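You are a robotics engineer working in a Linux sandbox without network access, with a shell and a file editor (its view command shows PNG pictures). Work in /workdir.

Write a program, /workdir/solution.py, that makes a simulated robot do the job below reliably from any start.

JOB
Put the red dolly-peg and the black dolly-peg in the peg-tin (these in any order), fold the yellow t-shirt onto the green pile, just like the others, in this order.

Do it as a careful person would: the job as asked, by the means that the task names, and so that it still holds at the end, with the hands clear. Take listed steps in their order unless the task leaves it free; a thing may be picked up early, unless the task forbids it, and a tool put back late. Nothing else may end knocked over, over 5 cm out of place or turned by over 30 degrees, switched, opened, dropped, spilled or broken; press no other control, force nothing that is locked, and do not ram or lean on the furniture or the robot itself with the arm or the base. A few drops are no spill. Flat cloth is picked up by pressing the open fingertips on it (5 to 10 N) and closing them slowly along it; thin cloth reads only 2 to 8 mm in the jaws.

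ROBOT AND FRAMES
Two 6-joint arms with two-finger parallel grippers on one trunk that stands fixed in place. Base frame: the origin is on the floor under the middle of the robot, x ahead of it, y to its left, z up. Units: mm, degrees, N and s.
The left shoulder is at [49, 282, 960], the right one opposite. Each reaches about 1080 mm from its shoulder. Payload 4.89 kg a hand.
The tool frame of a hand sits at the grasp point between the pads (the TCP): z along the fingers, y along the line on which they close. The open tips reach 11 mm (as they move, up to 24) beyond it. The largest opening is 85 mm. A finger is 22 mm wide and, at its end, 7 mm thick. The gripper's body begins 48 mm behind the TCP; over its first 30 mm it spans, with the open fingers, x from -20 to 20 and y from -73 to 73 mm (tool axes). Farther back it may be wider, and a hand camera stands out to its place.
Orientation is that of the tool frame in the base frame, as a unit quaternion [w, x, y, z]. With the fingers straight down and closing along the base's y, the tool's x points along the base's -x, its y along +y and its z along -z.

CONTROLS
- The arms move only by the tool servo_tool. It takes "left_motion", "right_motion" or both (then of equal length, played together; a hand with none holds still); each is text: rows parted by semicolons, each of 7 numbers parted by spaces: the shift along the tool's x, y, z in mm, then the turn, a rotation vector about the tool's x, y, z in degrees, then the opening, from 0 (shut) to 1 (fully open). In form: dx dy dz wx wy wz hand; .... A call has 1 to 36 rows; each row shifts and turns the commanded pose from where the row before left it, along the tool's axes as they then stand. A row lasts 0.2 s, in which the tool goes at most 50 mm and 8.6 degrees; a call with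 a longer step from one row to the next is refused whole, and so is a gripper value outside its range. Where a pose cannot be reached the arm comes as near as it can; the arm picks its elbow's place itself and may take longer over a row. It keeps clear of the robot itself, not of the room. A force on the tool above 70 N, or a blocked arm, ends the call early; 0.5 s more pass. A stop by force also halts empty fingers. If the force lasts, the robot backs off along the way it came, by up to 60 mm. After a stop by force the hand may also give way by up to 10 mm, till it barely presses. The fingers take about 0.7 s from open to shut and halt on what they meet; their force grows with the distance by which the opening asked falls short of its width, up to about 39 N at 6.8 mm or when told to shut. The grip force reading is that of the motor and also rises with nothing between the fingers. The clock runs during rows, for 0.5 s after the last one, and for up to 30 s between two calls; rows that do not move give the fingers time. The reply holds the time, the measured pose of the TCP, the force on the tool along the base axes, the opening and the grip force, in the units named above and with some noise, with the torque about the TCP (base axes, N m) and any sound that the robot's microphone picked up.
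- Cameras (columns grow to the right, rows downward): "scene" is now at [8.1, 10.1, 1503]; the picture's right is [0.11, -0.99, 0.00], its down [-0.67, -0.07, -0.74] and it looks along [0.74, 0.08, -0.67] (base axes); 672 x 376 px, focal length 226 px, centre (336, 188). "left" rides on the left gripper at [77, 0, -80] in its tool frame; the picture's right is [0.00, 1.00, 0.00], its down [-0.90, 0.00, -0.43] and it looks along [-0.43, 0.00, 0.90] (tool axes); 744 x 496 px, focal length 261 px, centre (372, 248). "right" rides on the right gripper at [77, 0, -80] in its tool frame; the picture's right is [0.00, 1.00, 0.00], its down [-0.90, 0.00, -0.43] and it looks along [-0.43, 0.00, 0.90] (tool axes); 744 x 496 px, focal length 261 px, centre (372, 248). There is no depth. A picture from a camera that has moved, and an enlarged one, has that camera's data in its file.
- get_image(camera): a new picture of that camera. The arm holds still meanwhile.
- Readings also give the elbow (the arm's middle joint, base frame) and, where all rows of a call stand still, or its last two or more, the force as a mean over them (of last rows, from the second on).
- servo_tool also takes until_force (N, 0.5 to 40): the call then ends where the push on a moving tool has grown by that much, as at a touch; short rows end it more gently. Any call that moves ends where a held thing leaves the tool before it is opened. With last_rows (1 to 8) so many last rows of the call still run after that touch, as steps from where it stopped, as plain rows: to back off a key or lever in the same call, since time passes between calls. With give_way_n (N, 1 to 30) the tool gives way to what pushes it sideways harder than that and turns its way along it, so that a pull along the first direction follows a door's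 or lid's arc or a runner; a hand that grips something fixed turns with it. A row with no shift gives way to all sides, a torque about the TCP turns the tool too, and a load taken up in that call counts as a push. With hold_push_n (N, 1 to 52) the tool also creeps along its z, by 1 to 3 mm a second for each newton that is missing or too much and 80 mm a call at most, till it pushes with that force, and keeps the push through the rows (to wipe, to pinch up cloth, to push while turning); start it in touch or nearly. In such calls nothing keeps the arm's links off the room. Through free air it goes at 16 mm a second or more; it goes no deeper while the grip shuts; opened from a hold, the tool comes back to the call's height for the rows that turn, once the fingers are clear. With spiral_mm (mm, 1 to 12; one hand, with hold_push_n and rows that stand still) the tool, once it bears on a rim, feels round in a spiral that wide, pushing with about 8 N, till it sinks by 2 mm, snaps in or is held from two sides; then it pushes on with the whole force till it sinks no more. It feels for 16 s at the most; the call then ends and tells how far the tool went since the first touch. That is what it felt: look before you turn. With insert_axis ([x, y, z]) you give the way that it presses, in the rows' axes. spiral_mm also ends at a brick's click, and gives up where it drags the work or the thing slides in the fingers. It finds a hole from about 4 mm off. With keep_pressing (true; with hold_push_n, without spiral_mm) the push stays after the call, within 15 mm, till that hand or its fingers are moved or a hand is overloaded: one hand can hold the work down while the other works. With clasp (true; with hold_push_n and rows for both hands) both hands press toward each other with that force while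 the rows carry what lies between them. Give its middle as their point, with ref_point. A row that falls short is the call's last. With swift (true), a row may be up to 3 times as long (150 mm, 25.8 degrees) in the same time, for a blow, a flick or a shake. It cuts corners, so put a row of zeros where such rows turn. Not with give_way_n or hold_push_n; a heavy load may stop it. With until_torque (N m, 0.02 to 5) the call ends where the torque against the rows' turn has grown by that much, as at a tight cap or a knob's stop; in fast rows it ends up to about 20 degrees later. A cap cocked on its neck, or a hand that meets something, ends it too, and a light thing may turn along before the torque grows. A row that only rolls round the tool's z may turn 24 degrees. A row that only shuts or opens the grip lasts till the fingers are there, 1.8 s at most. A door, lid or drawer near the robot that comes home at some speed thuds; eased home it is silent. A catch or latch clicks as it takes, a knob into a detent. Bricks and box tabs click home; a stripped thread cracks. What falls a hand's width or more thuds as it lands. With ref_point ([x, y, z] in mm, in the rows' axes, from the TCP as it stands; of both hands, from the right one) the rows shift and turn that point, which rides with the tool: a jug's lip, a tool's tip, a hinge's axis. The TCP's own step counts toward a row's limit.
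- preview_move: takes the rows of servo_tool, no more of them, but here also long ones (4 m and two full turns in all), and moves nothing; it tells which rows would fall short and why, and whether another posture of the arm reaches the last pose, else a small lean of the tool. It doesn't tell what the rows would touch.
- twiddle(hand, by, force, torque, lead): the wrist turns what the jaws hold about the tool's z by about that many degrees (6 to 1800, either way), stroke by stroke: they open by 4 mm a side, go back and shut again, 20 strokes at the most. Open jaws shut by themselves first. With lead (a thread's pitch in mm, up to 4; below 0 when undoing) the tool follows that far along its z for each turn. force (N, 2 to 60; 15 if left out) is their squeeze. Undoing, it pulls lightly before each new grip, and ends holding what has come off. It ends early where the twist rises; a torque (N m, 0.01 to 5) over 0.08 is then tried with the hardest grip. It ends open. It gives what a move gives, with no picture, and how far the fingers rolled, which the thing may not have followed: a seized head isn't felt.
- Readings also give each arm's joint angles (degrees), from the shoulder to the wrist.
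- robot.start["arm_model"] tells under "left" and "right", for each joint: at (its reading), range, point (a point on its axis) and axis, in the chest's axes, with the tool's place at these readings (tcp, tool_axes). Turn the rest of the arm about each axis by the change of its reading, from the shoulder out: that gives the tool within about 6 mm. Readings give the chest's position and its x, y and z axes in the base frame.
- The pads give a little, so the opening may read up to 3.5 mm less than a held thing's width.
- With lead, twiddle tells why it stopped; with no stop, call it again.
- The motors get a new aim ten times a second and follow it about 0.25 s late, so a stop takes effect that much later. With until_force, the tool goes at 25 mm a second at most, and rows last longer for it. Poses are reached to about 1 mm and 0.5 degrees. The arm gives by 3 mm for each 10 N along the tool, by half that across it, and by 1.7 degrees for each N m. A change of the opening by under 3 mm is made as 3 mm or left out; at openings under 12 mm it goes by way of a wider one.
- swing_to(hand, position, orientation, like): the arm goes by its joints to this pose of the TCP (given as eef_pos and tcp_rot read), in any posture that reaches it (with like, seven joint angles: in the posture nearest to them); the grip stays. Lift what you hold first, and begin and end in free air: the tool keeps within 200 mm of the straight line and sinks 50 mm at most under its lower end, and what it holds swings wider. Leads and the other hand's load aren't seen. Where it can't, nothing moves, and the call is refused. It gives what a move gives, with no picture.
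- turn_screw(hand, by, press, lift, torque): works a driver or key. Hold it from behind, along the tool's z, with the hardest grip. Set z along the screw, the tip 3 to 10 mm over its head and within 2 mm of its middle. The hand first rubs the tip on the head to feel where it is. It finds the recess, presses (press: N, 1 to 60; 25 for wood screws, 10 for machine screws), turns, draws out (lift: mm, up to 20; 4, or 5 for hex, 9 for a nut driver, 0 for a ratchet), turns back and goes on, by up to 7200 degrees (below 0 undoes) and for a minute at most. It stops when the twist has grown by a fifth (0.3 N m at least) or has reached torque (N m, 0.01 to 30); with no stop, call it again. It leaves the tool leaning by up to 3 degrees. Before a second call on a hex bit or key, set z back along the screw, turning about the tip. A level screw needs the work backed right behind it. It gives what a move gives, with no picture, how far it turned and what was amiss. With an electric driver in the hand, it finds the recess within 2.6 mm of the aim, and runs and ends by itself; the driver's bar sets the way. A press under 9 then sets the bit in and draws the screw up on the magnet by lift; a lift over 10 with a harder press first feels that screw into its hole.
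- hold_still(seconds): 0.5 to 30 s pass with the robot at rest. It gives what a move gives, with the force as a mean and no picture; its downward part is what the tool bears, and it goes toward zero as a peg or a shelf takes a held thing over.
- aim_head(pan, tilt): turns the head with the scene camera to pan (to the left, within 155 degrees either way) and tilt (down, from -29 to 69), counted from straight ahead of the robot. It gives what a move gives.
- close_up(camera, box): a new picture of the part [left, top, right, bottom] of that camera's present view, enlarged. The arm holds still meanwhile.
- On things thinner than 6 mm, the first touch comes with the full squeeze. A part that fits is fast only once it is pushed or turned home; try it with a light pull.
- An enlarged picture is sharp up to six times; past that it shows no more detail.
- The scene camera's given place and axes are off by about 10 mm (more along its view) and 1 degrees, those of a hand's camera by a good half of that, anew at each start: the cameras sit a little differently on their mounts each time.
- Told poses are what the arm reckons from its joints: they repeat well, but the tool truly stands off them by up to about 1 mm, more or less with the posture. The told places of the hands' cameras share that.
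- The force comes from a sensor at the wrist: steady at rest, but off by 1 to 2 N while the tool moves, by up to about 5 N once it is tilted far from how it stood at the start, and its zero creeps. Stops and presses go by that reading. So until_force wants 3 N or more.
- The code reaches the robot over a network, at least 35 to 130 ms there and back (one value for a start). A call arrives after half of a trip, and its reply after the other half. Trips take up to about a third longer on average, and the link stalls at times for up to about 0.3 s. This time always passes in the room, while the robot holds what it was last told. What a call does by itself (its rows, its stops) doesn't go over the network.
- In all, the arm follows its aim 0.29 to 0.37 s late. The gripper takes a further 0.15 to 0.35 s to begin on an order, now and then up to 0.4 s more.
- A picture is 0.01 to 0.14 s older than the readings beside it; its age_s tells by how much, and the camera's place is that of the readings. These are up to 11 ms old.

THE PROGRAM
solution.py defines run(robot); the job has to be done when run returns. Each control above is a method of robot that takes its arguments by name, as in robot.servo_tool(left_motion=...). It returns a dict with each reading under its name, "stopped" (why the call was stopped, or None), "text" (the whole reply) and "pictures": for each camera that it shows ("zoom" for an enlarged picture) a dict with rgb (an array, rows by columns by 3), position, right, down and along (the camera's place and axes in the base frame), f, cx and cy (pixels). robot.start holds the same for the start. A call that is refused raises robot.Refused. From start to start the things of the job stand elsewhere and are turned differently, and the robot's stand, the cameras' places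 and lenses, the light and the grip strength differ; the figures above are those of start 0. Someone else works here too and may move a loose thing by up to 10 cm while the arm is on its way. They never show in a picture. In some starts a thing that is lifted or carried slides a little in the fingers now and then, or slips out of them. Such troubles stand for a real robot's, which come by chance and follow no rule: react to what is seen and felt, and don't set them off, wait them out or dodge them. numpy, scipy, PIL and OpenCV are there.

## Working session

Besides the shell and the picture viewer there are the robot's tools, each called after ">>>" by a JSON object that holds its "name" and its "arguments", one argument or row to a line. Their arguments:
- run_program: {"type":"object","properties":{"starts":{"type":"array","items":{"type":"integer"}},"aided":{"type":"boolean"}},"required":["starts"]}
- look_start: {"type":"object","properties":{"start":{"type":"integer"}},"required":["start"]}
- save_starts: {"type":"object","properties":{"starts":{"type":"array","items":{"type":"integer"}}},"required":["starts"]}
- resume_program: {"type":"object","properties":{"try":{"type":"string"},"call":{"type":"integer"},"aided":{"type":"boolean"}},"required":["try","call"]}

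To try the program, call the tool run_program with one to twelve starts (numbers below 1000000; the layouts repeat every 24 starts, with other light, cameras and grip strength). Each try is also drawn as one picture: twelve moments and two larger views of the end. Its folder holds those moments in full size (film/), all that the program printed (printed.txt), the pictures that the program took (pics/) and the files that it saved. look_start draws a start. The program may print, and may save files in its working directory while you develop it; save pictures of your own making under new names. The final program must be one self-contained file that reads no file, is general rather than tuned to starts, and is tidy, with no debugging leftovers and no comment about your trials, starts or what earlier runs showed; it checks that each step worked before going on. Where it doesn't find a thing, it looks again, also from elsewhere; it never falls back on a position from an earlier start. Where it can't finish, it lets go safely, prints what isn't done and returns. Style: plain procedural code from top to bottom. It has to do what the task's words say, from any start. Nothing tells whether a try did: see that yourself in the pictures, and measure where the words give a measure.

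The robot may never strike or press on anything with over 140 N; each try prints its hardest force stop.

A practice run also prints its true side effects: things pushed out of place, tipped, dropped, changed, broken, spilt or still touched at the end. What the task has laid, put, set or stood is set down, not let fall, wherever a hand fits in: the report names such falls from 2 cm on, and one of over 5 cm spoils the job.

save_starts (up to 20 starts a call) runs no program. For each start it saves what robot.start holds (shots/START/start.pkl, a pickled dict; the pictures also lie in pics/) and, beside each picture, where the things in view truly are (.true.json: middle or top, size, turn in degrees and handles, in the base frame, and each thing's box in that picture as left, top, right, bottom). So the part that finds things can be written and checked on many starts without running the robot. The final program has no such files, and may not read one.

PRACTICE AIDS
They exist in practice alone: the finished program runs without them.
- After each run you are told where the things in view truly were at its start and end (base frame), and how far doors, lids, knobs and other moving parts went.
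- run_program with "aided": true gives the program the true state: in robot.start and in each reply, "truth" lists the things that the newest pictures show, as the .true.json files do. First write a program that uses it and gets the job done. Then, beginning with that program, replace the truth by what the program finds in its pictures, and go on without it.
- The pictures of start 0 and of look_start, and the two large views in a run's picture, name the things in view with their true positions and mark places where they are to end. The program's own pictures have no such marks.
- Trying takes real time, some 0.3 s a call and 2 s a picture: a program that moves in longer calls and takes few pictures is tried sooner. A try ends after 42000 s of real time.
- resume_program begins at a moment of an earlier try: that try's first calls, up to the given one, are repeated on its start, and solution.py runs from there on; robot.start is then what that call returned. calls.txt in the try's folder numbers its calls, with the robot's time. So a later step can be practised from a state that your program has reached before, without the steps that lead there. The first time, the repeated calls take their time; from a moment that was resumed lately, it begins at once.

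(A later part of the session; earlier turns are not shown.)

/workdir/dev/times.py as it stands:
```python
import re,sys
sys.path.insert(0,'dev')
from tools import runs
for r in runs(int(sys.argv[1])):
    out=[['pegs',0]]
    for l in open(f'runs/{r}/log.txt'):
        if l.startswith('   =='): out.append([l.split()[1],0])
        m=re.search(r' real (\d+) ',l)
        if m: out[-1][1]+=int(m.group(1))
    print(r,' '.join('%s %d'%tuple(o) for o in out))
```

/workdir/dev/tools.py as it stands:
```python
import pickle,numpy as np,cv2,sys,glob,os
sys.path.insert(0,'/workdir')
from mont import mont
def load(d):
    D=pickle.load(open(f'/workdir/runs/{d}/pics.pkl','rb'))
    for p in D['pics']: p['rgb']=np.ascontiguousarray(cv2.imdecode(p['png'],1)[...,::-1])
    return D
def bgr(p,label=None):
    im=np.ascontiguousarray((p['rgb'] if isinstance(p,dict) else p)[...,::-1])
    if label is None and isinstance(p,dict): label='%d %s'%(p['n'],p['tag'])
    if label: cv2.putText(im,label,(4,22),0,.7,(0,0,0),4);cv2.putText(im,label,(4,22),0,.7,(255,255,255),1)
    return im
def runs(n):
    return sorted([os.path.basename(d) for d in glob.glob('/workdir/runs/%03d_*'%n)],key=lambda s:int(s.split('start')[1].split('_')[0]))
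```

```bash
cd /workdir; python3 dev/times.py 17; for k in 21 19 12 23 9 16 22 0 2 7 13 6; do echo "---- $k"; grep -E '^   (variant|packet|neat|FORCED|edge|pull)' runs/017_start$k/log.txt | cut -c1-170; done
```

```text
017_start0 pegs 270 room 42 heap 13 tips 840 tips 893 sleeves 742 hem 989 side1 844 side-1 473 pull 737 top 700 shake 1387 room 0 heap 25 tips 589 sleeves 417 sleeves 589 sleeves 504 hem 683 side1 289 side-1 314 pull 241 top 348 fetch 160 transfer 443 home 374
017_start2 pegs 253 room 30 heap 16 tips 1025 tips 832 sleeves 647 hem 894 side1 653 side-1 520 pull 593 top 610 fetch 176 transfer 637 shake 990 room 37 heap 15 tips 518 sleeves 373 sleeves 637 hem 1202 sleeves 461 sleeves 511 hem 657 sleeves 415 hem 866 hem 962 sleeves 296
017_start6 pegs 213 room 0 heap 15 tips 982 tips 997 sleeves 663 hem 1050 side1 530 side-1 480 pull 767 top 693 fetch 181 transfer 346 shake 78 shake 79 shake 295
017_start7 pegs 238 room 36 heap 14 tips 810 tips 961 sleeves 693 hem 1001 side1 547 side-1 526 pull 326 top 729 fetch 166 transfer 582 home 455 shake 993 room 61 heap 21 tips 345 sleeves 381 sleeves 648 tips 418 sleeves 480 sleeves 473 sleeves 603 tips 481 sleeves 318 sleeves 455 sleeves 743 sleeves 578 hem 761
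017_start9 pegs 273 room 0 heap 9 tips 617 sleeves 575 hem 1167 side1 293 side-1 509 pull 415 top 947 fetch 206 transfer 763 home 562
017_start12 pegs 270 room 0 heap 13 tips 731 tips 692 sleeves 827 hem 852 side1 519 side-1 620 pull 398 top 760 fetch 164 transfer 690 home 485
017_start13 pegs 389 room 0 heap 11 tips 755 sleeves 1002 hem 816 side1 506 side-1 471 pull 0 top 0 shake 1524 room 0 heap 45 tips 879 sleeves 646 hem 651 side1 229 side-1 234 pull 406 top 614 fetch 195 transfer 458 home 519
017_start16 pegs 243 room 42 heap 15 tips 879 tips 999 sleeves 792 hem 1355 side1 365 side-1 495 pull 570 top 695 fetch 154 transfer 628 home 472
017_start19 pegs 290 room 35 heap 15 tips 730 tips 927 sleeves 760 hem 910 side1 689 side-1 545 pull 589 top 648 fetch 160 transfer 658 home 409
017_start21 pegs 243 room 39 heap 20 tips 631 tips 957 sleeves 819 hem 1061 side1 615 side-1 454 pull 344 top 803 fetch 138 transfer 659 home 473
017_start22 pegs 274 room 39 heap 15 tips 1136 tips 972 sleeves 262 sleeves 1284 hem 1084 side1 469 side-1 506 pull 484 top 889 shake 1147 room 0 heap 28 tips 626 sleeves 723 sleeves 553 tips 696 sleeves 766 hem 447 hem 709 sleeves 482 hem 791 side1 305 side-1 284
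017_start23 pegs 318 room 43 heap 17 tips 664 tips 916 sleeves 888 hem 1085 side1 496 side-1 469 pull 613 top 590 fetch 147 transfer 625 home 428
---- 21
   variant {}
   edges [590.0, -705.0, 705.0] tin [1081.4, -327.4, 62.9, 163.4, 88.9, 39.6] pile [780.6, -254.7, 23.5, 201.7, 168.6, 39.5] done ['red', 'black']
   edge [89.1, 91.3, 91.9, 91.8, 92.5, 91.2, 89.8, 90.1, 88.5]
   edge [93.5, 94.0, 94.2, 93.4, 92.5, 93.3, 92.4, 95.9, 97.6]
   pull [580.8, -9.2, 359.4, 0.0, 422.2, 180.7] [576.1, -14.5, 0.0, 0.0, 416.3, 181.1] [-12.0, -12.0]
   packet [757.4, -11.3, 180.2, 0.0, 181.3, 186.9] [20.0, 5.0, 2.0, 19.0, 73.0]
   packet [756.2, -11.5, 180.0, 0.0, 180.3, 186.9] [27.0, 6.0, 0.0, 18.0, 73.0]
   neat [[5.0, 2.0], [2.0, -4.0]] [36.0, 21.0, 30.0, 73.0] -2
   neat [[5.0, -4.0], [3.0, -8.0]] [42.0, 39.0, 53.0, 68.0] -2
---- 19
   variant {}
   edges [590.0, -500.0, 900.0] tin [1028.2, -147.6, -74.7, 163.1, 95.6, 39.6] pile [750.2, -193.8, 8.2, 200.3, 170.1, 39.7] done ['red', 'black']
   edge [92.9, 93.9, 95.5, 95.4, 95.6, 95.5, 95.6, 95.1, 95.6]
   edge [86.3, 86.8, 86.8, 86.7, 85.9, 86.0, 85.0, 85.8, 86.4]
   pull [585.8, 114.4, 2.1, 0.0, 425.6, 177.2] [572.4, 120.2, 1.5, 0.0, 421.8, 176.1] [-20.0, -22.0]
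   packet [755.4, 129.0, 182.1, 0.0, 194.9, 182.0] [31.0, 23.0, 23.0, 18.0, 83.0]
   packet [755.3, 129.2, 182.3, 0.0, 195.2, 181.8] [31.0, 25.0, 26.0, 16.0, 83.0]
   neat [[3.0, -1.0], [2.0, -1.0]] [20.0, 6.0, 21.0, 78.0] 3
   neat [[5.0, -9.0], [-1.0, 1.0]] [35.0, 44.0, 34.0, 78.0] 1
---- 12
   variant {}
   edges [590.0, -705.0, 700.0] tin [1104.1, -352.4, -68.8, 162.5, 95.5, 39.4] pile [814.9, -400.1, 16.4, 201.7, 168.1, 39.3] done ['red', 'black']
   edge [97.4, 94.4, 95.0, 92.4, 89.5, 88.5, 87.4, 87.7, 87.6]
   edge [88.8, 89.8, 90.8, 89.4, 88.5, 89.4, 90.3, 93.6, 95.8]
   pull [586.1, 7.1, 0.3, 0.0, 420.3, 173.0] [572.0, 8.8, -0.1, 0.0, 418.6, 171.5] [-22.0, -18.0]
   packet [755.6, 21.9, 184.7, 0.0, 194.7, 181.4] [30.0, 27.0, 52.0, 4.0, 78.0]
   packet [755.4, 21.6, 184.5, 0.0, 196.2, 181.0] [31.0, 29.0, 50.0, 4.0, 78.0]
   neat [[-3.0, -1.0], [2.0, -11.0]] [18.0, 56.0, 57.0, 78.0] -1
   neat [[-6.0, -7.0], [6.0, -8.0]] [48.0, 41.0, 70.0, 73.0] 2
---- 23
   variant {'top': (76.0, 10.0, 36.0)}
   edges [590.0, -610.0, 805.0] tin [1067.3, -193.2, -55.9, 163.6, 95.5, 39.5] pile [771.5, -225.9, 25.0, 201.7, 169.5, 39.7] done ['red', 'black']
   edge [92.5, 93.3, 93.9, 92.9, 92.2, 90.4, 87.8, 87.2, 86.9]
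   edge [91.8, 91.2, 92.2, 91.6, 92.4, 91.5, 88.7, 91.3, 92.9]
   pull [586.8, 35.5, -1.3, 0.0, 423.3, 180.0] [576.7, 26.3, 0.6, 0.0, 416.7, 177.9] [-12.0, -12.0]
   packet [751.8, 32.5, 181.7, 0.0, 178.5, 184.9] [51.0, 6.0, 19.0, 15.0, 83.0]
   packet [752.8, 32.3, 181.8, 0.0, 179.5, 185.1] [46.0, 6.0, 20.0, 17.0, 83.0]
   neat [[-0.0, 4.0], [1.0, -9.0]] [31.0, 46.0, 23.0, 83.0] 0
   neat [[5.0, 3.0], [-1.0, -10.0]] [35.0, 50.0, 30.0, 78.0] -1
---- 9
   variant {'top': (70.0, 12.0, 42.0)}
   edges [590.0, -1005.0, 400.0] tin [1058.6, -561.9, -75.1, 163.6, 95.6, 39.5] pile [820.2, -710.5, -12.3, 201.1, 169.9, 36.9] done ['black', 'red']
   edge [92.7, 93.5, 95.1, 94.4, 93.4, 93.4, 94.2, 95.5, 97.3]
   edge [93.7, 94.5, 93.1, 90.6, 88.6, 88.6, 88.7, 92.7, 94.7]
   pull [586.3, -1.3, 1.0, 0.0, 424.2, 180.7] [574.3, 2.7, 0.3, 0.0, 418.4, 181.1] [-14.0, -14.0]
   packet [757.4, 1.5, 179.7, 0.0, 181.9, 188.5] [20.0, 15.0, 4.0, 34.0, 68.0]
   packet [757.4, 1.7, 179.7, 0.0, 183.7, 188.4] [20.0, 14.0, 3.0, 35.0, 73.0]
   neat [[5.0, -4.0], [4.0, -4.0]] [35.0, 22.0, 40.0, 78.0] 3
   neat [[-0.0, -13.0], [16.0, -3.0]] [124.0, 67.0, 73.0, 78.0] 4
---- 16
   variant {'top': (73.0, 8.0, 42.0)}
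   edges [590.0, -700.0, 700.0] tin [1042.6, -222.5, -71.7, 163.2, 95.3, 39.1] pile [783.9, -290.4, 19.7, 201.4, 169.0, 39.4] done ['red', 'black']
   edge [88.1, 90.7, 91.8, 93.6, 94.9, 94.2, 95.0, 96.4, 99.2]
   edge [86.3, 91.4, 95.8, 97.3, 98.7, 95.9, 95.8, 96.5, 95.9]
   pull [585.6, 23.3, -0.6, 0.0, 430.4, 188.1] [582.0, 15.6, 1.1, 0.0, 412.0, 188.2] [-6.0, -6.0]
   packet [759.9, 17.0, 179.9, 0.0, 176.1, 194.3] [6.0, 49.0, 1.0, 48.0, 78.0]
   packet [759.7, 16.4, 179.7, 0.0, 178.1, 194.9] [7.0, 53.0, 3.0, 49.0, 78.0]
   neat [[9.0, -5.0], [9.0, -4.0]] [72.0, 24.0, 84.0, 73.0] 1
   neat [[11.0, -14.0], [4.0, -8.0]] [84.0, 72.0, 100.0, 73.0] -2
---- 22
   variant {'top': (76.0, 10.0, 36.0)}
   edges [638.0, -660.0, 750.0] tin [1073.1, -193.4, 87.1, 164.1, 95.5, 39.6] pile [851.8, -238.7, -8.1, 198.7, 170.5, 39.6] done ['black', 'red']
   edge [86.5, 87.5, 89.2, 88.6, 89.6, 89.4, 89.2, 89.7, 91.6]
   edge [92.5, 92.4, 90.7, 90.5, 90.4, 92.1, 90.4, 92.3, 92.0]
   pull [630.0, 45.1, 0.5, 0.0, 424.0, 176.0] [620.5, 45.5, 0.7, 0.0, 422.6, 177.7] [-20.0, -18.0]
   packet [779.4, 37.6, 177.3, 0.0, 180.2, 188.4] [164.0, 14.0, 30.0, 53.0, 73.0]
   edge [97.9, 97.9, 97.1, 97.0, 96.0, 94.6, 93.5, 92.0, 91.3]
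---- 0
   variant {'fail': ('good_packet', 1), 'top': (70.0, 12.0, 42.0)}
   edges [590.0, -705.0, 705.0] tin [1045.0, -338.8, 87.0, 163.7, 95.3, 39.7] pile [756.5, -357.4, -11.5, 198.2, 170.4, 39.7] done ['red', 'black']
   edge [84.3, 86.9, 88.1, 88.4, 89.3, 89.0, 87.9, 88.0, 87.5]
   edge [87.5, 88.9, 89.9, 91.9, 93.5, 94.3, 94.1, 96.5, 99.0]
   pull [580.1, -10.4, 0.7, 0.0, 423.2, 177.0] [572.9, -10.5, 0.6, 0.0, 417.4, 176.1] [-30.0, -20.0]
   packet [747.9, -4.8, 181.7, 0.0, 190.3, 182.4] [73.0, 21.0, 19.0, 15.0, 78.0]
   FORCED FAILURE good_packet
   edge [83.3, 84.8, 86.5, 87.3, 87.4, 87.2, 88.6, 90.2, 93.0]
   edge [91.4, 91.2, 91.7, 90.6, 90.4, 87.0, 86.1, 87.9, 87.7]
   pull [590.8, -6.8, 2.2, 0.0, 423.5, 169.3] [572.1, 4.3, -0.1, 0.0, 420.6, 169.6] [-26.0, -14.0]
   packet [754.8, 8.4, 181.7, 0.0, 197.1, 174.5] [34.0, 68.0, 19.0, -8.0, 78.0]
   packet [754.5, 8.2, 181.5, 0.0, 194.5, 174.8] [36.0, 66.0, 16.0, -7.0, 78.0]
   neat [[-4.0, -6.0], [-4.0, -2.0]] [-19.0, 28.0, 37.0, 78.0] 1
   neat [[2.0, -14.0], [-11.0, -3.0]] [18.0, 72.0, 79.0, 78.0] 1
---- 2
   variant {'fail': ('lies_neatly', 1)}
   edges [590.0, -705.0, 700.0] tin [1077.7, -331.3, 76.4, 161.9, 94.8, 39.2] pile [791.1, -300.8, 3.2, 198.1, 169.8, 39.6] done ['red', 'black']
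   edge [89.2, 92.2, 93.9, 95.1, 94.6, 95.2, 95.4, 96.3, 95.0]
   edge [88.4, 90.6, 94.3, 95.8, 96.0, 95.1, 93.7, 97.6, 97.5]
   pull [583.1, -0.1, -0.8, 0.0, 421.3, 186.1] [570.9, -6.0, 0.4, 0.0, 421.0, 185.3] [-18.0, -20.0]
   packet [759.2, 0.3, 181.6, 0.0, 191.0, 191.2] [10.0, 30.0, 18.0, 43.0, 78.0]
   packet [759.2, 0.6, 181.4, 0.0, 192.1, 191.1] [10.0, 30.0, 16.0, 52.0, 73.0]
   neat [[6.0, -0.0], [7.0, -10.0]] [52.0, 49.0, 58.0, 73.0] 1
   FORCED FAILURE lies_neatly
---- 7
   variant {'fail': ('lies_neatly', 2), 'top': (73.0, 8.0, 42.0)}
   edges [590.0, -700.0, 700.0] tin [1075.9, -345.9, -82.0, 162.3, 95.6, 39.4] pile [836.5, -323.6, -12.4, 195.8, 170.4, 39.7] done ['red', 'black']
   edge [93.7, 94.9, 96.7, 95.4, 95.2, 94.9, 93.1, 93.0, 93.4]
   edge [80.8, 82.2, 83.2, 84.9, 85.0, 86.6, 85.1, 89.7, 92.2]
   pull [588.2, 4.5, 2.8, 0.0, 423.6, 174.1] [569.8, 15.0, 0.8, 0.0, 421.0, 174.8] [-20.0, -24.0]
   packet [754.8, 16.4, 178.9, 0.0, 192.6, 182.4] [35.0, 21.0, 13.0, 22.0, 83.0]
   packet [755.2, 17.3, 179.2, 0.0, 194.3, 181.8] [32.0, 25.0, 9.0, 22.0, 83.0]
   neat [[8.0, -2.0], [0.0, -1.0]] [61.0, 9.0, 38.0, 78.0] 2
   neat [[6.0, -15.0], [10.0, 12.0]] [93.0, 74.0, 72.0, 73.0] 6
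   FORCED FAILURE lies_neatly
---- 13
   variant {'fail': ('fold_side', 2)}
   edges [590.0, -950.0, 450.0] tin [1036.6, -513.1, 52.1, 162.9, 93.9, 39.2] pile [775.0, -524.3, 19.4, 201.8, 165.6, 39.6] done ['red', 'black']
   edge [88.4, 90.2, 91.9, 90.1, 90.9, 90.5, 88.4, 88.2, 87.1]
   edge [85.1, 87.8, 90.7, 89.6, 88.6, 88.6, 89.7, 94.0, 96.1]
   FORCED FAILURE fold_side
   edge [88.8, 90.3, 91.9, 91.8, 92.8, 92.5, 92.0, 93.2, 93.1]
   edge [91.4, 93.8, 93.2, 92.7, 93.2, 91.7, 90.8, 92.6, 94.4]
   pull [587.9, -5.8, 1.4, 0.0, 422.9, 177.6] [568.7, -3.2, 0.8, 0.0, 425.5, 177.1] [-20.0, -18.0]
   packet [759.8, -4.6, 179.3, 0.0, 189.4, 183.7] [7.0, 13.0, 8.0, 23.0, 73.0]
   packet [759.0, -3.9, 179.6, 0.0, 187.7, 184.4] [11.0, 9.0, 4.0, 21.0, 73.0]
   neat [[3.0, -1.0], [3.0, 0.0]] [27.0, 3.0, 28.0, 68.0] 0
   neat [[7.0, -4.0], [11.0, 3.0]] [88.0, 18.0, 84.0, 73.0] -7
---- 6
   variant {'fail': ('grip_packet', 1), 'top': (76.0, 10.0, 36.0)}
   edges [588.0, -800.0, 605.0] tin [1082.0, -403.7, -56.3, 164.0, 95.7, 39.8] pile [792.4, -424.9, -25.7, 198.1, 171.3, 39.7] done ['red', 'black']
   edge [94.1, 93.1, 93.3, 94.3, 94.3, 95.0, 93.4, 92.9, 93.1]
   edge [85.3, 88.4, 89.6, 89.9, 90.5, 91.9, 91.7, 94.5, 95.2]
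   pull [583.9, -2.4, 2.8, 0.0, 423.8, 181.5] [570.5, 11.4, 0.2, 0.0, 417.1, 180.2] [-22.0, -20.0]
   packet [751.2, 12.1, 180.0, 0.0, 191.3, 187.9] [43.0, 11.0, 0.0, 35.0, 78.0]
   packet [750.2, 12.3, 180.0, 0.0, 192.2, 188.0] [49.0, 12.0, 0.0, 34.0, 73.0]
   FORCED FAILURE grip_packet
```

View /workdir/runs/017_start13/film.png

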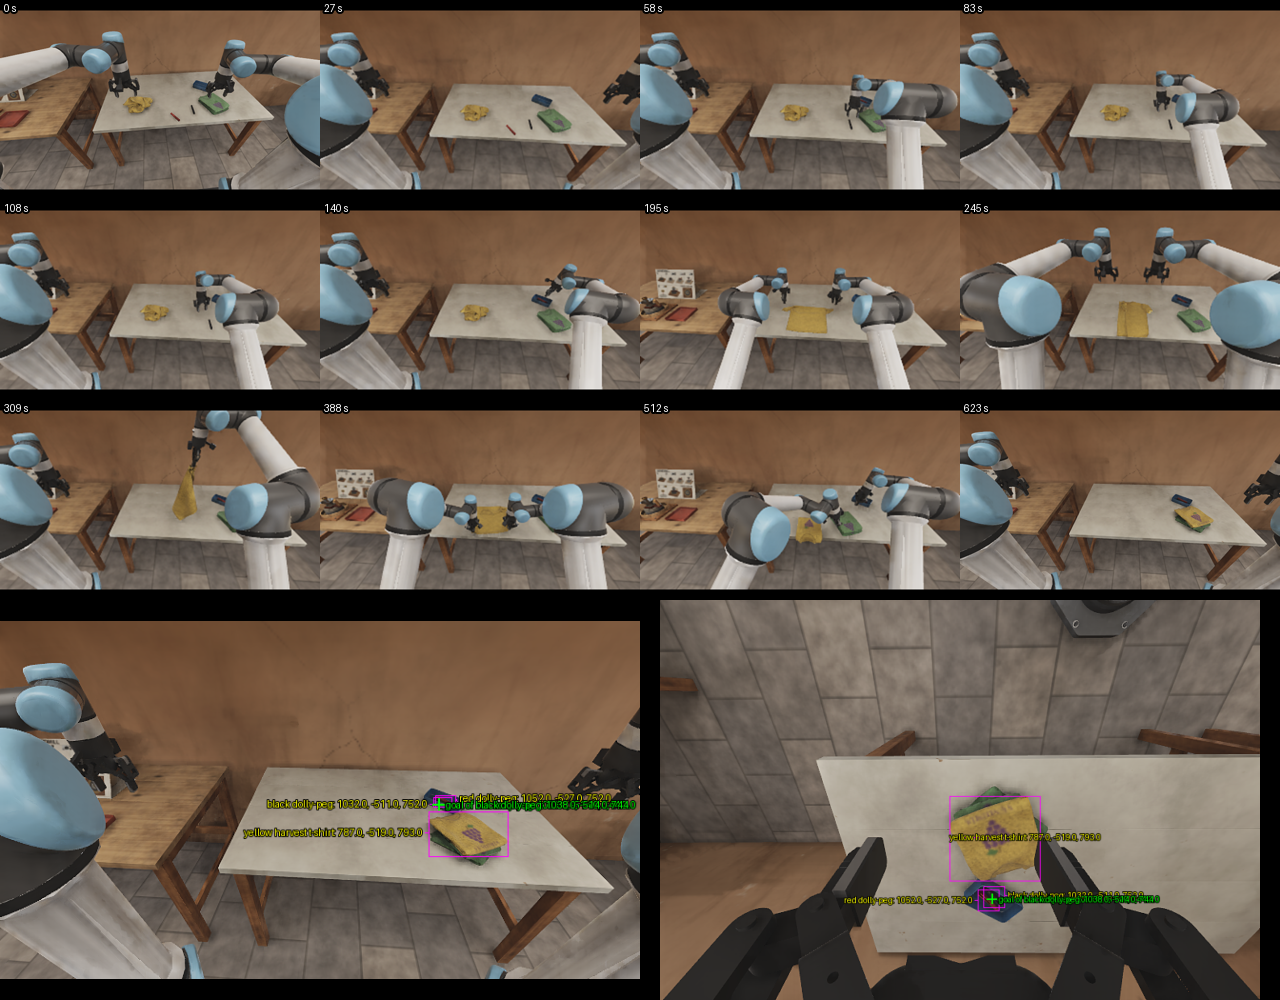

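```bash
cd /workdir; for k in 13 9 7; do echo ---- $k; sed -n '/== fetch/,$p' runs/017_start$k/log.txt | grep -E '^   (pile|cage|push|==|neat)' | cut -c1-170 | head -42; done
```

```text
---- 13
   == fetch
   pile [775.9, -528.2, 23.7, 220.1, 177.4, 39.6] [([785.0, -525.0, 771.0], -67.0), ([782.0, -523.0, 750.0], -70.0)]
   push 1.0 right 22.0 1 [-35.9, 248.6] -4.4 -13.3 23.4
   pile [733.3, -291.1, 21.8, 218.0, 176.9, 39.6] [([739.0, -290.0, 771.0], -69.0), ([737.0, -293.0, 750.0], -70.0)]
   cage 158.2 20 -68.2 [20, 20, 20, 20]
   pile [734.2, -287.5, 42.5, 213.9, 176.2, 39.6] [([737.0, -286.0, 771.0], -49.0), ([733.0, -292.0, 750.0], -49.0)]
   cage 137.5 90 -137.5 [21, 20, 20, 20]
   pile [735.4, -283.8, 127.9, 211.8, 177.0, 39.6] [([736.0, -284.0, 771.0], 37.0), ([741.0, -286.0, 750.0], 37.0)]
   cage 52.1 52.1 -142.1 [20, 20, 20, 20]
   pile [732.0, -287.6, 177.7, 213.5, 179.2, 39.6] [([732.0, -287.0, 771.0], 88.0), ([733.0, -284.0, 750.0], 87.0)]
   == transfer
   neat [[3.0, -1.0], [3.0, 0.0]] [27.0, 3.0, 28.0, 68.0] 0
   == home
   pile [732.0, -287.6, 177.7, 213.5, 179.2, 39.6] [([732.0, -287.0, 771.0], 88.0), ([732.0, -284.0, 750.0], 87.0)]
   cage -154.0 -30 -92.3 [16, 32, 20, 20]
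   pile [732.4, -285.2, 150.9, 213.5, 179.2, 39.6] [([733.0, -286.0, 771.0], 60.0), ([734.0, -293.0, 750.0], 62.0)]
   cage -127.2 -100 -29.1 [10, 31, 20, 20]
   pile [705.3, -277.6, 55.8, 213.5, 179.2, 39.6] [([714.0, -282.0, 771.0], -36.0), ([709.0, -270.0, 750.0], -14.0)]
   cage -32.1 -32.1 -34.2 [20, 20, 20, 20]
   pile [718.4, -285.5, 31.2, 213.5, 179.2, 39.6] [([717.0, -285.0, 771.0], -70.0), ([716.0, -286.0, 750.0], -41.0)]
   pile [718.8, -285.1, 31.2, 213.5, 179.2, 39.6] [([717.0, -285.0, 771.0], -70.0), ([716.0, -286.0, 750.0], -41.0)]
   push 1.0 right 22.0 1 [57.1, -243.0] -7.5 -14.3 27.0
   pile [783.4, -514.0, 27.9, 213.5, 179.2, 39.6] [([788.0, -517.0, 771.0], -70.0), ([784.0, -510.0, 750.0], -41.0)]
   neat [[7.0, -4.0], [11.0, 3.0]] [88.0, 18.0, 84.0, 73.0] -7
---- 9
   == fetch
   pile [819.9, -710.0, -12.0, 223.5, 184.1, 36.9] [([826.0, -713.0, 771.0], -102.0), ([825.0, -713.0, 750.0], -104.0)]
   push 1.0 right 10.0 1 [-79.9, 436.5] -0.3 22.5 -38.0
   pile [762.0, -287.4, -9.6, 218.5, 181.8, 36.9] [([767.0, -290.0, 771.0], -100.0), ([766.0, -295.0, 750.0], -101.0)]
   push 1.0 right 10.0 -1 [-22.0, 13.9] -2.7 -21.3 28.9
   pile [735.8, -284.9, -7.4, 216.0, 182.4, 36.9] [([739.0, -287.0, 771.0], -97.0), ([740.0, -291.0, 750.0], -98.0)]
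   cage -172.6 -120 -7.4 [10, 31, 10, 10]
   pile [738.3, -282.7, -126.2, 214.5, 180.5, 36.9] [([736.0, -283.0, 771.0], 143.0), ([739.0, -285.0, 750.0], 143.0)]
   cage -53.8 -53.8 -36.2 [20, 21, 20, 20]
   pile [737.3, -282.3, -176.6, 215.8, 181.6, 36.9] [([736.0, -282.0, 771.0], 92.0), ([730.0, -293.0, 750.0], 95.0)]
   == transfer
   neat [[5.0, -4.0], [4.0, -4.0]] [35.0, 22.0, 40.0, 78.0] 3
   == home
   pile [737.3, -282.3, -176.6, 215.8, 181.6, 36.9] [([736.0, -282.0, 771.0], 92.0), ([730.0, -293.0, 750.0], 95.0)]
   cage 164.6 40 -86.6 [20, 20, 10, 10]
   pile [736.8, -288.1, -136.4, 215.8, 181.6, 36.9] [([736.0, -285.0, 771.0], 133.0), ([736.0, -288.0, 750.0], 134.0)]
   cage 124.4 90 -136.4 [21, 20, 20, 20]
   pile [738.0, -290.7, -46.0, 215.8, 181.6, 36.9] [([736.0, -290.0, 771.0], -137.0), ([734.0, -288.0, 750.0], -137.0)]
   cage 34.1 34.1 -136.0 [20, 20, 20, 20]
   pile [740.5, -290.3, -13.5, 215.8, 181.6, 36.9] [([739.0, -290.0, 771.0], -103.0), ([740.0, -294.0, 750.0], -103.0)]
   pile [740.8, -290.5, -13.3, 215.8, 181.6, 36.9] [([739.0, -290.0, 771.0], -103.0), ([740.0, -294.0, 750.0], -103.0)]
   push 1.0 right 22.0 1 [79.1, -419.5] 1.3 23.3 -39.6
   pile [795.5, -687.7, -11.6, 215.8, 181.6, 36.9] [([791.0, -698.0, 771.0], -101.0), ([796.0, -692.0, 750.0], -97.0)]
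   push 1.0 right 22.0 1 [24.4, -22.3] -0.3 -26.0 28.8
   pile [819.5, -704.8, -12.7, 215.8, 181.6, 36.9] [([815.0, -714.0, 771.0], -102.0), ([820.0, -709.0, 750.0], -98.0)]
   neat [[-0.0, -13.0], [16.0, -3.0]] [124.0, 67.0, 73.0, 78.0] 4
---- 7
   == fetch
   pile [786.6, -434.2, -13.0, 214.6, 177.1, 39.7] [([796.0, -438.0, 771.0], -103.0), ([794.0, -438.0, 750.0], -106.0)]
   push 1.0 right 22.0 1 [-46.6, 175.6] -0.7 26.0 -42.7
   pile [764.1, -265.6, -11.3, 216.0, 178.2, 39.7] [([771.0, -269.0, 771.0], -102.0), ([770.0, -272.0, 750.0], -103.0)]
   push 1.0 right 10.0 -1 [-24.1, 7.0] -2.4 -3.7 26.2
   pile [734.0, -263.0, -10.0, 212.6, 177.6, 39.7] [([739.0, -266.0, 771.0], -100.0), ([740.0, -270.0, 750.0], -101.0)]
   cage -170.0 -120 -10.0 [20, 34, 10, 10]
   pile [740.8, -263.5, -137.6, 211.1, 177.8, 39.7] [([739.0, -264.0, 771.0], 133.0), ([740.0, -264.0, 750.0], 135.0)]
   cage -42.4 -42.4 -47.6 [20, 20, 20, 20]
   pile [742.9, -261.0, -180.0, 213.3, 178.0, 39.7] [([742.0, -261.0, 771.0], 89.0), ([735.0, -270.0, 750.0], 93.0)]
   == transfer
   neat [[8.0, -2.0], [0.0, -1.0]] [61.0, 9.0, 38.0, 78.0] 2
   == home
   pile [742.9, -261.0, -180.0, 213.3, 178.0, 39.7] [([742.0, -261.0, 771.0], 89.0), ([735.0, -270.0, 750.0], 93.0)]
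   cage 167.9 40 -90.0 [20, 20, 20, 20]
   pile [741.0, -266.7, -145.4, 213.3, 178.0, 39.7] [([742.0, -260.0, 771.0], 128.0), ([740.0, -261.0, 750.0], 129.0)]
   cage 133.4 100 -145.4 [21, 20, 20, 20]
   pile [745.9, -261.0, -48.3, 213.3, 178.0, 39.7] [([736.0, -264.0, 771.0], -134.0), ([738.0, -263.0, 750.0], -133.0)]
   cage 36.3 36.3 -138.3 [20, 20, 20, 20]
   pile [750.8, -253.2, -18.0, 213.3, 178.0, 39.7] [([743.0, -257.0, 771.0], -104.0), ([748.0, -262.0, 750.0], -102.0)]
   pile [750.3, -253.1, -17.5, 213.3, 178.0, 39.7] [([743.0, -257.0, 771.0], -104.0), ([748.0, -262.0, 750.0], -102.0)]
   push 1.0 right 22.0 1 [85.1, -72.2] 5.4 -25.5 27.0
   pile [839.1, -317.3, -15.1, 213.3, 178.0, 39.7] [([832.0, -322.0, 771.0], -100.0), ([838.0, -328.0, 750.0], -99.0)]
   neat [[6.0, -15.0], [10.0, 12.0]] [93.0, 74.0, 72.0, 73.0] 6
   == shake
   == room
   pile [826.7, -320.0, -9.4, 214.4, 177.1, 39.7] [([833.0, -322.0, 771.0], -100.0), ([838.0, -328.0, 750.0], -99.0)]
   push 1.0 right 22.0 1 [-46.7, -115.0] -5.7 -9.9 21.7
   pile [780.3, -427.3, -19.3, 207.5, 178.7, 39.7] [([786.0, -431.0, 771.0], -109.0), ([790.0, -434.0, 750.0], -108.0)]
   == heap
   == tips
   == sleeves
   == sleeves
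   == tips
   == sleeves
   == sleeves
   == sleeves
   == tips
   == sleeves
   == sleeves
   == sleeves
   == sleeves
```

```bash
cd /workdir; cat dev/t22.py; python3 dev/t22.py 17
```

```text
from t12 import *
ims=[]
for r in runs(int(sys.argv[1])):
    D,st=stages(r); a,b=st[-1]
    ims.append(fine(r,a,b,52.,None,cam=1)); 
mont(ims,'v/a.png',4)
```

View /workdir/v/a.png

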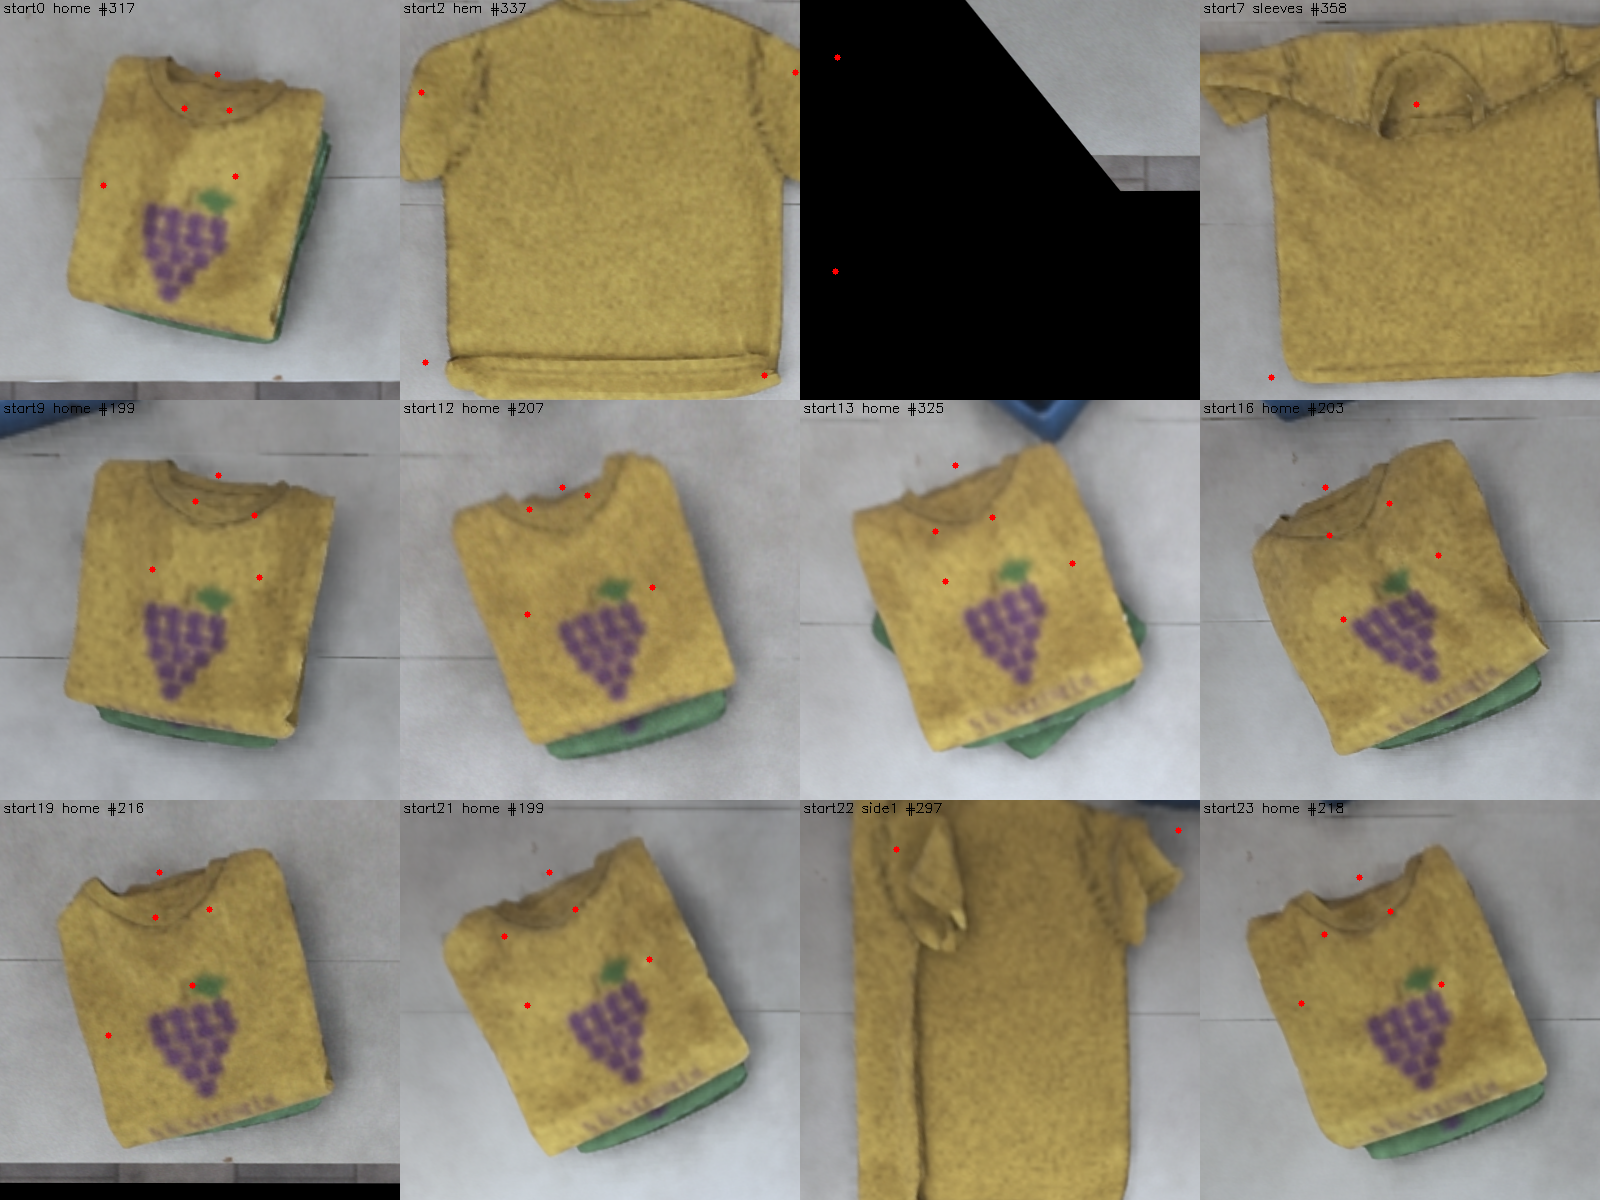

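```bash
cd /workdir; cat > dev/t28.py <<'EOF'
import re,glob,numpy as np,sys
rows=[]
for f in sorted(glob.glob('runs/01[5-9]_*/log.txt')+glob.glob('runs/02*/log.txt')):
    last=None;act=None;tag=''
    for l in open(f):
        if l.startswith('   =='): tag=l.split()[1]
        if l.startswith(('   cage','   push')): act=l.strip()
        if l.startswith('   pile'):
            m=eval(l[l.index('] [')+2:])
            if len(m)<2: continue
            m=sorted(m,key=lambda t:-t[0][2]); est=eval(re.findall(r'\[[^\]]*\]',l)[0])
            a=np.radians(m[0][1]+90); d=np.subtract(m[1][0],m[0][0])[:2]; loc=np.array([d@[np.cos(a),np.sin(a)],d@[-np.sin(a),np.cos(a)]])
            rel=np.r_[loc,(m[1][1]-m[0][1]+180)%360-180]
            if last is not None and act:
                w=act.split(); face=round(((float(w[3])-last[1][2])%360)/90)%4 if w[0]=='cage' else -1
                rows.append((f[5:-8],tag,act[:48],face,(rel-last[0]).round(),rel.round()))
            last=rel,est;act=None
for r in rows:
    if r[3]>=0 and (len(sys.argv)>1 or r[1]=='home'): print(*r)
EOF
python3 dev/t28.py | sort -k8,8 | awk '{print}' | cut -c1-150 | sort -t']' -k2,2 | head -90; sed -n '/== home/,$p' runs/017_start13/log.txt | grep -v get_image | cut -c1-200 | head -20
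```

```text
016_start10 home cage 105.1 90 -134.8 [20, 20, 20, 20] 0 [ 0. -3. -3.] [-2. -4. -5.]
015_start0 home cage 116.9 90 -128.5 [20, 20, 20, 20] 0 [ 2. -5.  0.] [-2. -5. -1.]
016_start8 home cage 142.3 90 -138.0 [22, 20, 20, 20] 0 [ 3.  0. -2.] [-4. -2. -4.]
016_start3 home cage 131.2 90 -136.2 [20, 20, 20, 20] 0 [ 3.  2. -2.] [-7.  3. -4.]
016_start11 home cage 139.9 90 -137.8 [22, 20, 20, 20] 0 [ 3.  4. -2.] [-4.  4. -4.]
015_start9 home cage 129.5 100 -141.3 [25, 20, 20, 20] 0 [ 3. -3.  1.] [-1. -5.  0.]
016_start20 home cage 121.2 90 -137.3 [23, 20, 20, 20] 0 [ 4. -1.  0.] [ 1. -3. -3.]
016_start22 home cage 120.0 90 -127.8 [23, 20, 20, 15] 0 [ 9.  3. -1.] [-2.  4. -2.]
016_start17 home cage 129.3 100 -140.5 [21, 20, 20, 20] 0 [-1.  0.  0.] [-3.  2.  0.]
017_start7 home cage 133.4 100 -145.4 [21, 20, 20, 20] 0 [-1.  3.  0.] [1. 2. 1.]
016_start15 home cage 117.2 90 -135.0 [23, 20, 20, 20] 0 [-2. -0. -1.] [-2.  3. -1.]
015_start10 home cage 100.3 100.3 -130.1 [20, 20, 20, 20] 0 [-2. -3.  0.] [-3.  0. -1.]
017_start9 home cage 124.4 90 -136.4 [21, 20, 20, 20] 0 [-5. -2. -1.] [-3. -0.  0.]
017_start0 home cage 127.4 90 -139.0 [21, 20, 20, 20] 0 [-5. -4. -3.] [-3. -3. -1.]
016_start14 home cage 143.7 90 -133.9 [24, 20, 20, 18] 0 [-8. -3. -5.] [-11.  -2.  -6.]
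016_start4 home cage 128.8 80 -129.9 [22, 20, 20, 20] 0 [5. 0. 0.] [-0. -4. -4.]
017_start7 home cage 167.9 40 -90.0 [20, 20, 20, 20] 1 [ -5. -10.  -3.] [ 2. -0.  1.]
017_start0 home cage 167.0 40 -88.6 [20, 20, 20, 20] 1 [ -5. -11.  -2.] [2. 1. 2.]
016_start15 home cage 158.0 40 -85.9 [20, 20, 10, 10] 1 [ -6. -10.  -3.] [-1.  4.  0.]
016_start10 home cage 149.3 40 -89.0 [20, 20, 20, 20] 1 [-4.  0.  1.] [-2. -1. -2.]
017_start12 home cage -162.8 -30 -88.6 [15, 33, 20, 20] 1 [-4.  3.  0.] [-3.  3. -1.]
017_start13 home cage -154.0 -30 -92.3 [16, 32, 20, 20] 1 [-4.  9.  3.] [-4.  6.  2.]
016_start8 home cage -176.9 40 -88.7 [20, 20, 20, 20] 1 [-4. -0.  0.] [-6. -2. -2.]
016_start11 home cage -179.4 40 -88.6 [20, 20, 20, 20] 1 [-4. -1.  0.] [-8.  0. -2.]
016_start3 home cage 172.5 40 -87.5 [20, 20, 20, 20] 1 [-4. -1.  1.] [-10.   1.  -2.]
017_start9 home cage 164.6 40 -86.6 [20, 20, 10, 10] 1 [-4. -9. -2.] [2. 2. 1.]
017_start16 home cage -160.9 -30 -87.3 [20, 37, 20, 20] 1 [-5.  2.  0.] [-3.  1. -2.]
017_start21 home cage -158.1 -30 -86.8 [20, 36, 20, 20] 1 [-5. -1.  3.] [-6.  1. -3.]
016_start4 home cage 175.8 40 -86.9 [20, 20, 20, 20] 1 [-6.  0.  0.] [-6. -4. -4.]
016_start20 home cage 161.9 40 -87.9 [20, 20, 20, 20] 1 [-6. -1.  1.] [-3. -3. -3.]
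016_start14 home cage -174.2 40 -86.0 [20, 20, 20, 18] 1 [-6. -2.  1.] [-3.  1. -1.]
016_start17 home cage 167.6 40 -88.8 [20, 20, 20, 20] 1 [-6. -2.  1.] [-2.  1.  0.]
017_start23 home cage -157.2 -40 -85.9 [10, 32, 20, 20] 1 [-7. -2.  1.] [-4. -0. -2.]
015_start0 home cage 161.7 50 -83.3 [20, 20, 8, 8] 1 [-7. -4.  0.] [-4. -0. -1.]
017_start19 home cage -175.5 -40 -86.7 [20, 34, 20, 20] 1 [-7. -4.  2.] [-1.  3. -1.]
015_start9 home cage 160.0 40 -81.9 [20, 20, 20, 20] 1 [-7. -7.  0.] [-4. -2. -1.]
016_start22 home cage 170.7 50 -88.6 [20, 20, 20, 16] 1 [-8. -2.  1.] [-11.   1.  -1.]
015_start10 home cage 144.4 50 -84.2 [20, 20, 8, 8] 1 [-8. -4.  0.] [-1.  3. -1.]
017_start16 home cage -133.5 -100 -24.6 [20, 34, 20, 20] 2 [ 0. -1.  0.] [-2. -0. -2.]
017_start12 home cage -132.0 -100 -29.4 [10, 33, 20, 20] 2 [ 1. -2.  0.] [-2.  1. -1.]
017_start19 home cage -135.5 -100 -36.6 [20, 32, 20, 20] 2 [ 2. -4. -1.] [ 1. -1. -2.]
017_start23 home cage -117.7 -90 -35.4 [20, 32, 20, 20] 2 [ 3. -1.  1.] [-0. -1. -1.]
015_start22 home cage 166.6 -120 5.5 [8, 34, 10, 20] 2 [ 4. -6.  1.] [ 6. -1.  2.]
017_start21 home cage -130.2 -100 -24.8 [20, 36, 20, 20] 2 [ 6. -4.  1.] [ 0. -4. -2.]
015_start19 home cage -172.2 -120 -0.0 [20, 24, 8, 8] 2 [-2.  4.  1.] [ 0.  0. -1.]
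015_start23 home cage -150.6 -120 -3.5 [20, 25, 20, 20] 2 [-3.  7.  0.] [ 0.  6. -2.]
017_start13 home cage -127.2 -100 -29.1 [10, 31, 20, 20] 2 [11.  6. 20.] [ 7. 11. 22.]
016_start12 home cage -161.4 -120 -0.2 [10, 21, 10, 10] 2 [3. 1. 5.] [-3.  4.  5.]
017_start13 home cage -32.1 -32.1 -34.2 [20, 20, 20, 20] 3 [ -8. -12.   7.] [-1. -1. 29.]
015_start9 home cage 9.9 9.9 -111.8 [20, 20, 20, 20] 3 [ 0. -1.  0.] [-0. -2.  0.]
015_start23 home cage -36.7 -36.7 -27.3 [20, 20, 20, 20] 3 [ 0. -7.  1.] [ 0. -1. -1.]
016_start15 home cage 31.7 31.7 -139.6 [22, 20, 20, 20] 3 [ 2. -0. -1.] [-0.  3. -2.]
017_start21 home cage -30.8 -30.8 -34.1 [20, 20, 20, 20] 3 [ 2. -3.  0.] [ 2. -7. -2.]
015_start0 home cage 34.1 34.1 -135.7 [20, 20, 20, 20] 3 [ 3. -0.  0.] [ 1. -5. -1.]
016_start20 home cage 30.1 30.1 -136.2 [21, 20, 20, 20] 3 [ 3. -1.  0.] [ 4. -4. -3.]
017_start23 home cage -25.6 -25.6 -37.5 [20, 20, 20, 20] 3 [ 3. -3.  0.] [ 3. -5. -1.]
017_start16 home cage -35.4 -35.4 -32.7 [20, 20, 20, 20] 3 [ 4. -3.  1.] [ 2. -3. -1.]
016_start17 home cage 33.0 33.0 -134.2 [20, 20, 20, 20] 3 [ 4. -4.  0.] [ 2. -3.  0.]
016_start12 home cage -35.2 -35.2 -36.3 [20, 20, 20, 20] 3 [ 5.  1. -1.] [2. 5. 4.]
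017_start0 home cage 37.4 37.4 -139.0 [20, 20, 20, 20] 3 [ 5. -3.  1.] [ 2. -6.  0.]
016_start3 home cage 39.1 39.1 -134.1 [20, 20, 20, 20] 3 [ 5. -4.  0.] [-2. -1. -4.]
017_start9 home cage 34.1 34.1 -136.0 [20, 20, 20, 20] 3 [ 5. -4.  0.] [ 2. -4.  0.]
016_start22 home cage 34.2 34.2 -132.0 [21, 20, 20, 20] 3 [ 5. -5.  0.] [ 3. -1. -2.]
017_start7 home cage 36.3 36.3 -138.3 [20, 20, 20, 20] 3 [ 5. -6.  1.] [ 6. -4.  2.]
015_start19 home cage -53.5 -53.5 -28.7 [20, 20, 20, 20] 3 [ 6.  3. -1.] [ 6.  3. -2.]
016_start14 home cage 52.9 52.9 -133.1 [21, 20, 20, 20] 3 [ 7.  7. -1.] [-4.  5. -7.]
015_start22 home cage -72.6 -72.6 -25.2 [20, 36, 20, 20] 3 [ 9. 10.  5.] [15.  8.  7.]
016_start10 home cage 10.0 10.0 -129.8 [20, 20, 20, 20] 3 [0. 3. 0.] [-2. -1. -5.]
015_start9 home cage 46.6 46.6 -148.5 [23, 20, 20, 20] 3 [0. 4. 0.] [-1. -1.  0.]
016_start4 home cage 45.2 45.2 -136.2 [22, 20, 20, 20] 3 [5. 1. 1.] [ 5. -2. -3.]
017_start12 home cage -30.8 -30.8 -40.6 [20, 20, 20, 20] 3 [6. 0. 0.] [ 3.  1. -1.]
016_start11 home cage 50.9 50.9 -138.9 [21, 20, 20, 20] 3 [6. 1. 0.] [ 1.  5. -4.]
017_start19 home cage -37.9 -37.9 -44.3 [20, 20, 20, 20] 3 [6. 7. 0.] [ 7.  6. -2.]
016_start8 home cage 48.6 48.6 -134.3 [21, 20, 20, 20] 3 [7. 4. 1.] [ 3.  2. -3.]
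   == home
#298 t=568.4 real 6 rows 1  l [707.2, -115.0, 1128.3] F[0.0, -0.1, 0.0] w84.7 g0 r [728.0, -439.2, 1133.2] F[-0.7, -0.4, 0.3] w85.1 g0 
   pile [732.0, -287.6, 177.7, 213.5, 179.2, 39.6] [([732.0, -287.0, 771.0], 88.0), ([732.0, -284.0, 750.0], 87.0)]
   cage -154.0 -30 -92.3 [16, 32, 20, 20]
#301 t=572.3 real 13 rows 7 {'swift': True} l [807.9, -155.8, 865.1] F[0.0, -1.2, 1.3] w0.0 g25 r [654.3, -418.9, 869.5] F[-0.7, -0.5, 0.8] w0.0 g25 
#302 t=576.2 real 52 rows 16  l [857.0, -210.3, 863.6] F[0.2, -0.6, 0.7] w0.0 g25 r [595.5, -357.3, 868.8] F[-1.0, -0.3, 0.3] w0.0 g25 
#303 t=579.0 real 10 rows 10 {'swift': True} l [707.2, -115.1, 1128.2] F[0.2, -0.4, 0.2] w85.1 g0 r [728.3, -439.4, 1133.5] F[-0.8, -0.4, -0.2] w85.1 g0 
   pile [732.4, -285.2, 150.9, 213.5, 179.2, 39.6] [([733.0, -286.0, 771.0], 60.0), ([734.0, -293.0, 750.0], 62.0)]
   cage -127.2 -100 -29.1 [10, 31, 20, 20]
#306 t=582.5 real 14 rows 11 {'swift': True} l [633.0, -162.2, 863.1] F[-0.2, -1.1, 0.8] w0.0 g29 r [835.8, -408.7, 870.2] F[-0.2, 0.1, 0.6] w0.0 g27 
#307 t=588.0 real 155 rows 24  l [863.0, -199.8, 863.0] F[-1.1, -1.2, 0.4] w0.0 g28 r [590.0, -362.4, 869.0] F[-1.3, -0.3, 0.3] w0.0 g28 
#308 t=590.8 real 9 rows 11 {'swift': True} l [706.9, -112.4, 1128.9] F[0.3, -0.5, -0.3] w85.1 g0 r [728.1, -437.0, 1133.7] F[-0.8, -0.8, 0.2] w85.1 g0 
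   pile [705.3, -277.6, 55.8, 213.5, 179.2, 39.6] [([714.0, -282.0, 771.0], -36.0), ([709.0, -270.0, 750.0], -14.0)]
   cage -32.1 -32.1 -34.2 [20, 20, 20, 20]
#311 t=594.3 real 12 rows 11 {'swift': True} l [637.6, -139.3, 864.6] F[0.1, -0.2, 1.1] w0.0 g26 r [773.4, -413.6, 870.1] F[-0.8, -0.5, 1.5] w0.0 g25 
#312 t=598.0 real 71 rows 15  l [725.8, -121.9, 865.1] F[0.3, -0.7, 0.4] w0.0 g26 r [685.3, -430.3, 869.8] F[-0.1, -0.6, 0.2] w0.0 g25 
#313 t=600.8 real 9 rows 9 {'swift': True} l [707.0, -105.6, 1129.0] F[0.0, -0.8, -0.6] w84.7 g0 r [728.5, -429.2, 1133.7] F[-0.5, -0.3, -0.1] w85.1 g0 
   pile [718.4, -285.5, 31.2, 213.5, 179.2, 39.6] [([717.0, -285.0, 771.0], -70.0), ([716.0, -286.0, 750.0], -41.0)]
#316 t=602.2 real 3 rows 1  l [707.0, -113.8, 1128.0] F[0.2, -0.3, -0.3] w84.7 g0 r [728.1, -437.3, 1133.6] F[-0.5, -0.1, 0.0] w85.1 g0 
   pile [718.8, -285.1, 31.2, 213.5, 179.2, 39.6] [([717.0, -285.0, 771.0], -70.0), ([716.0, -286.0, 750.0], -41.0)]
```

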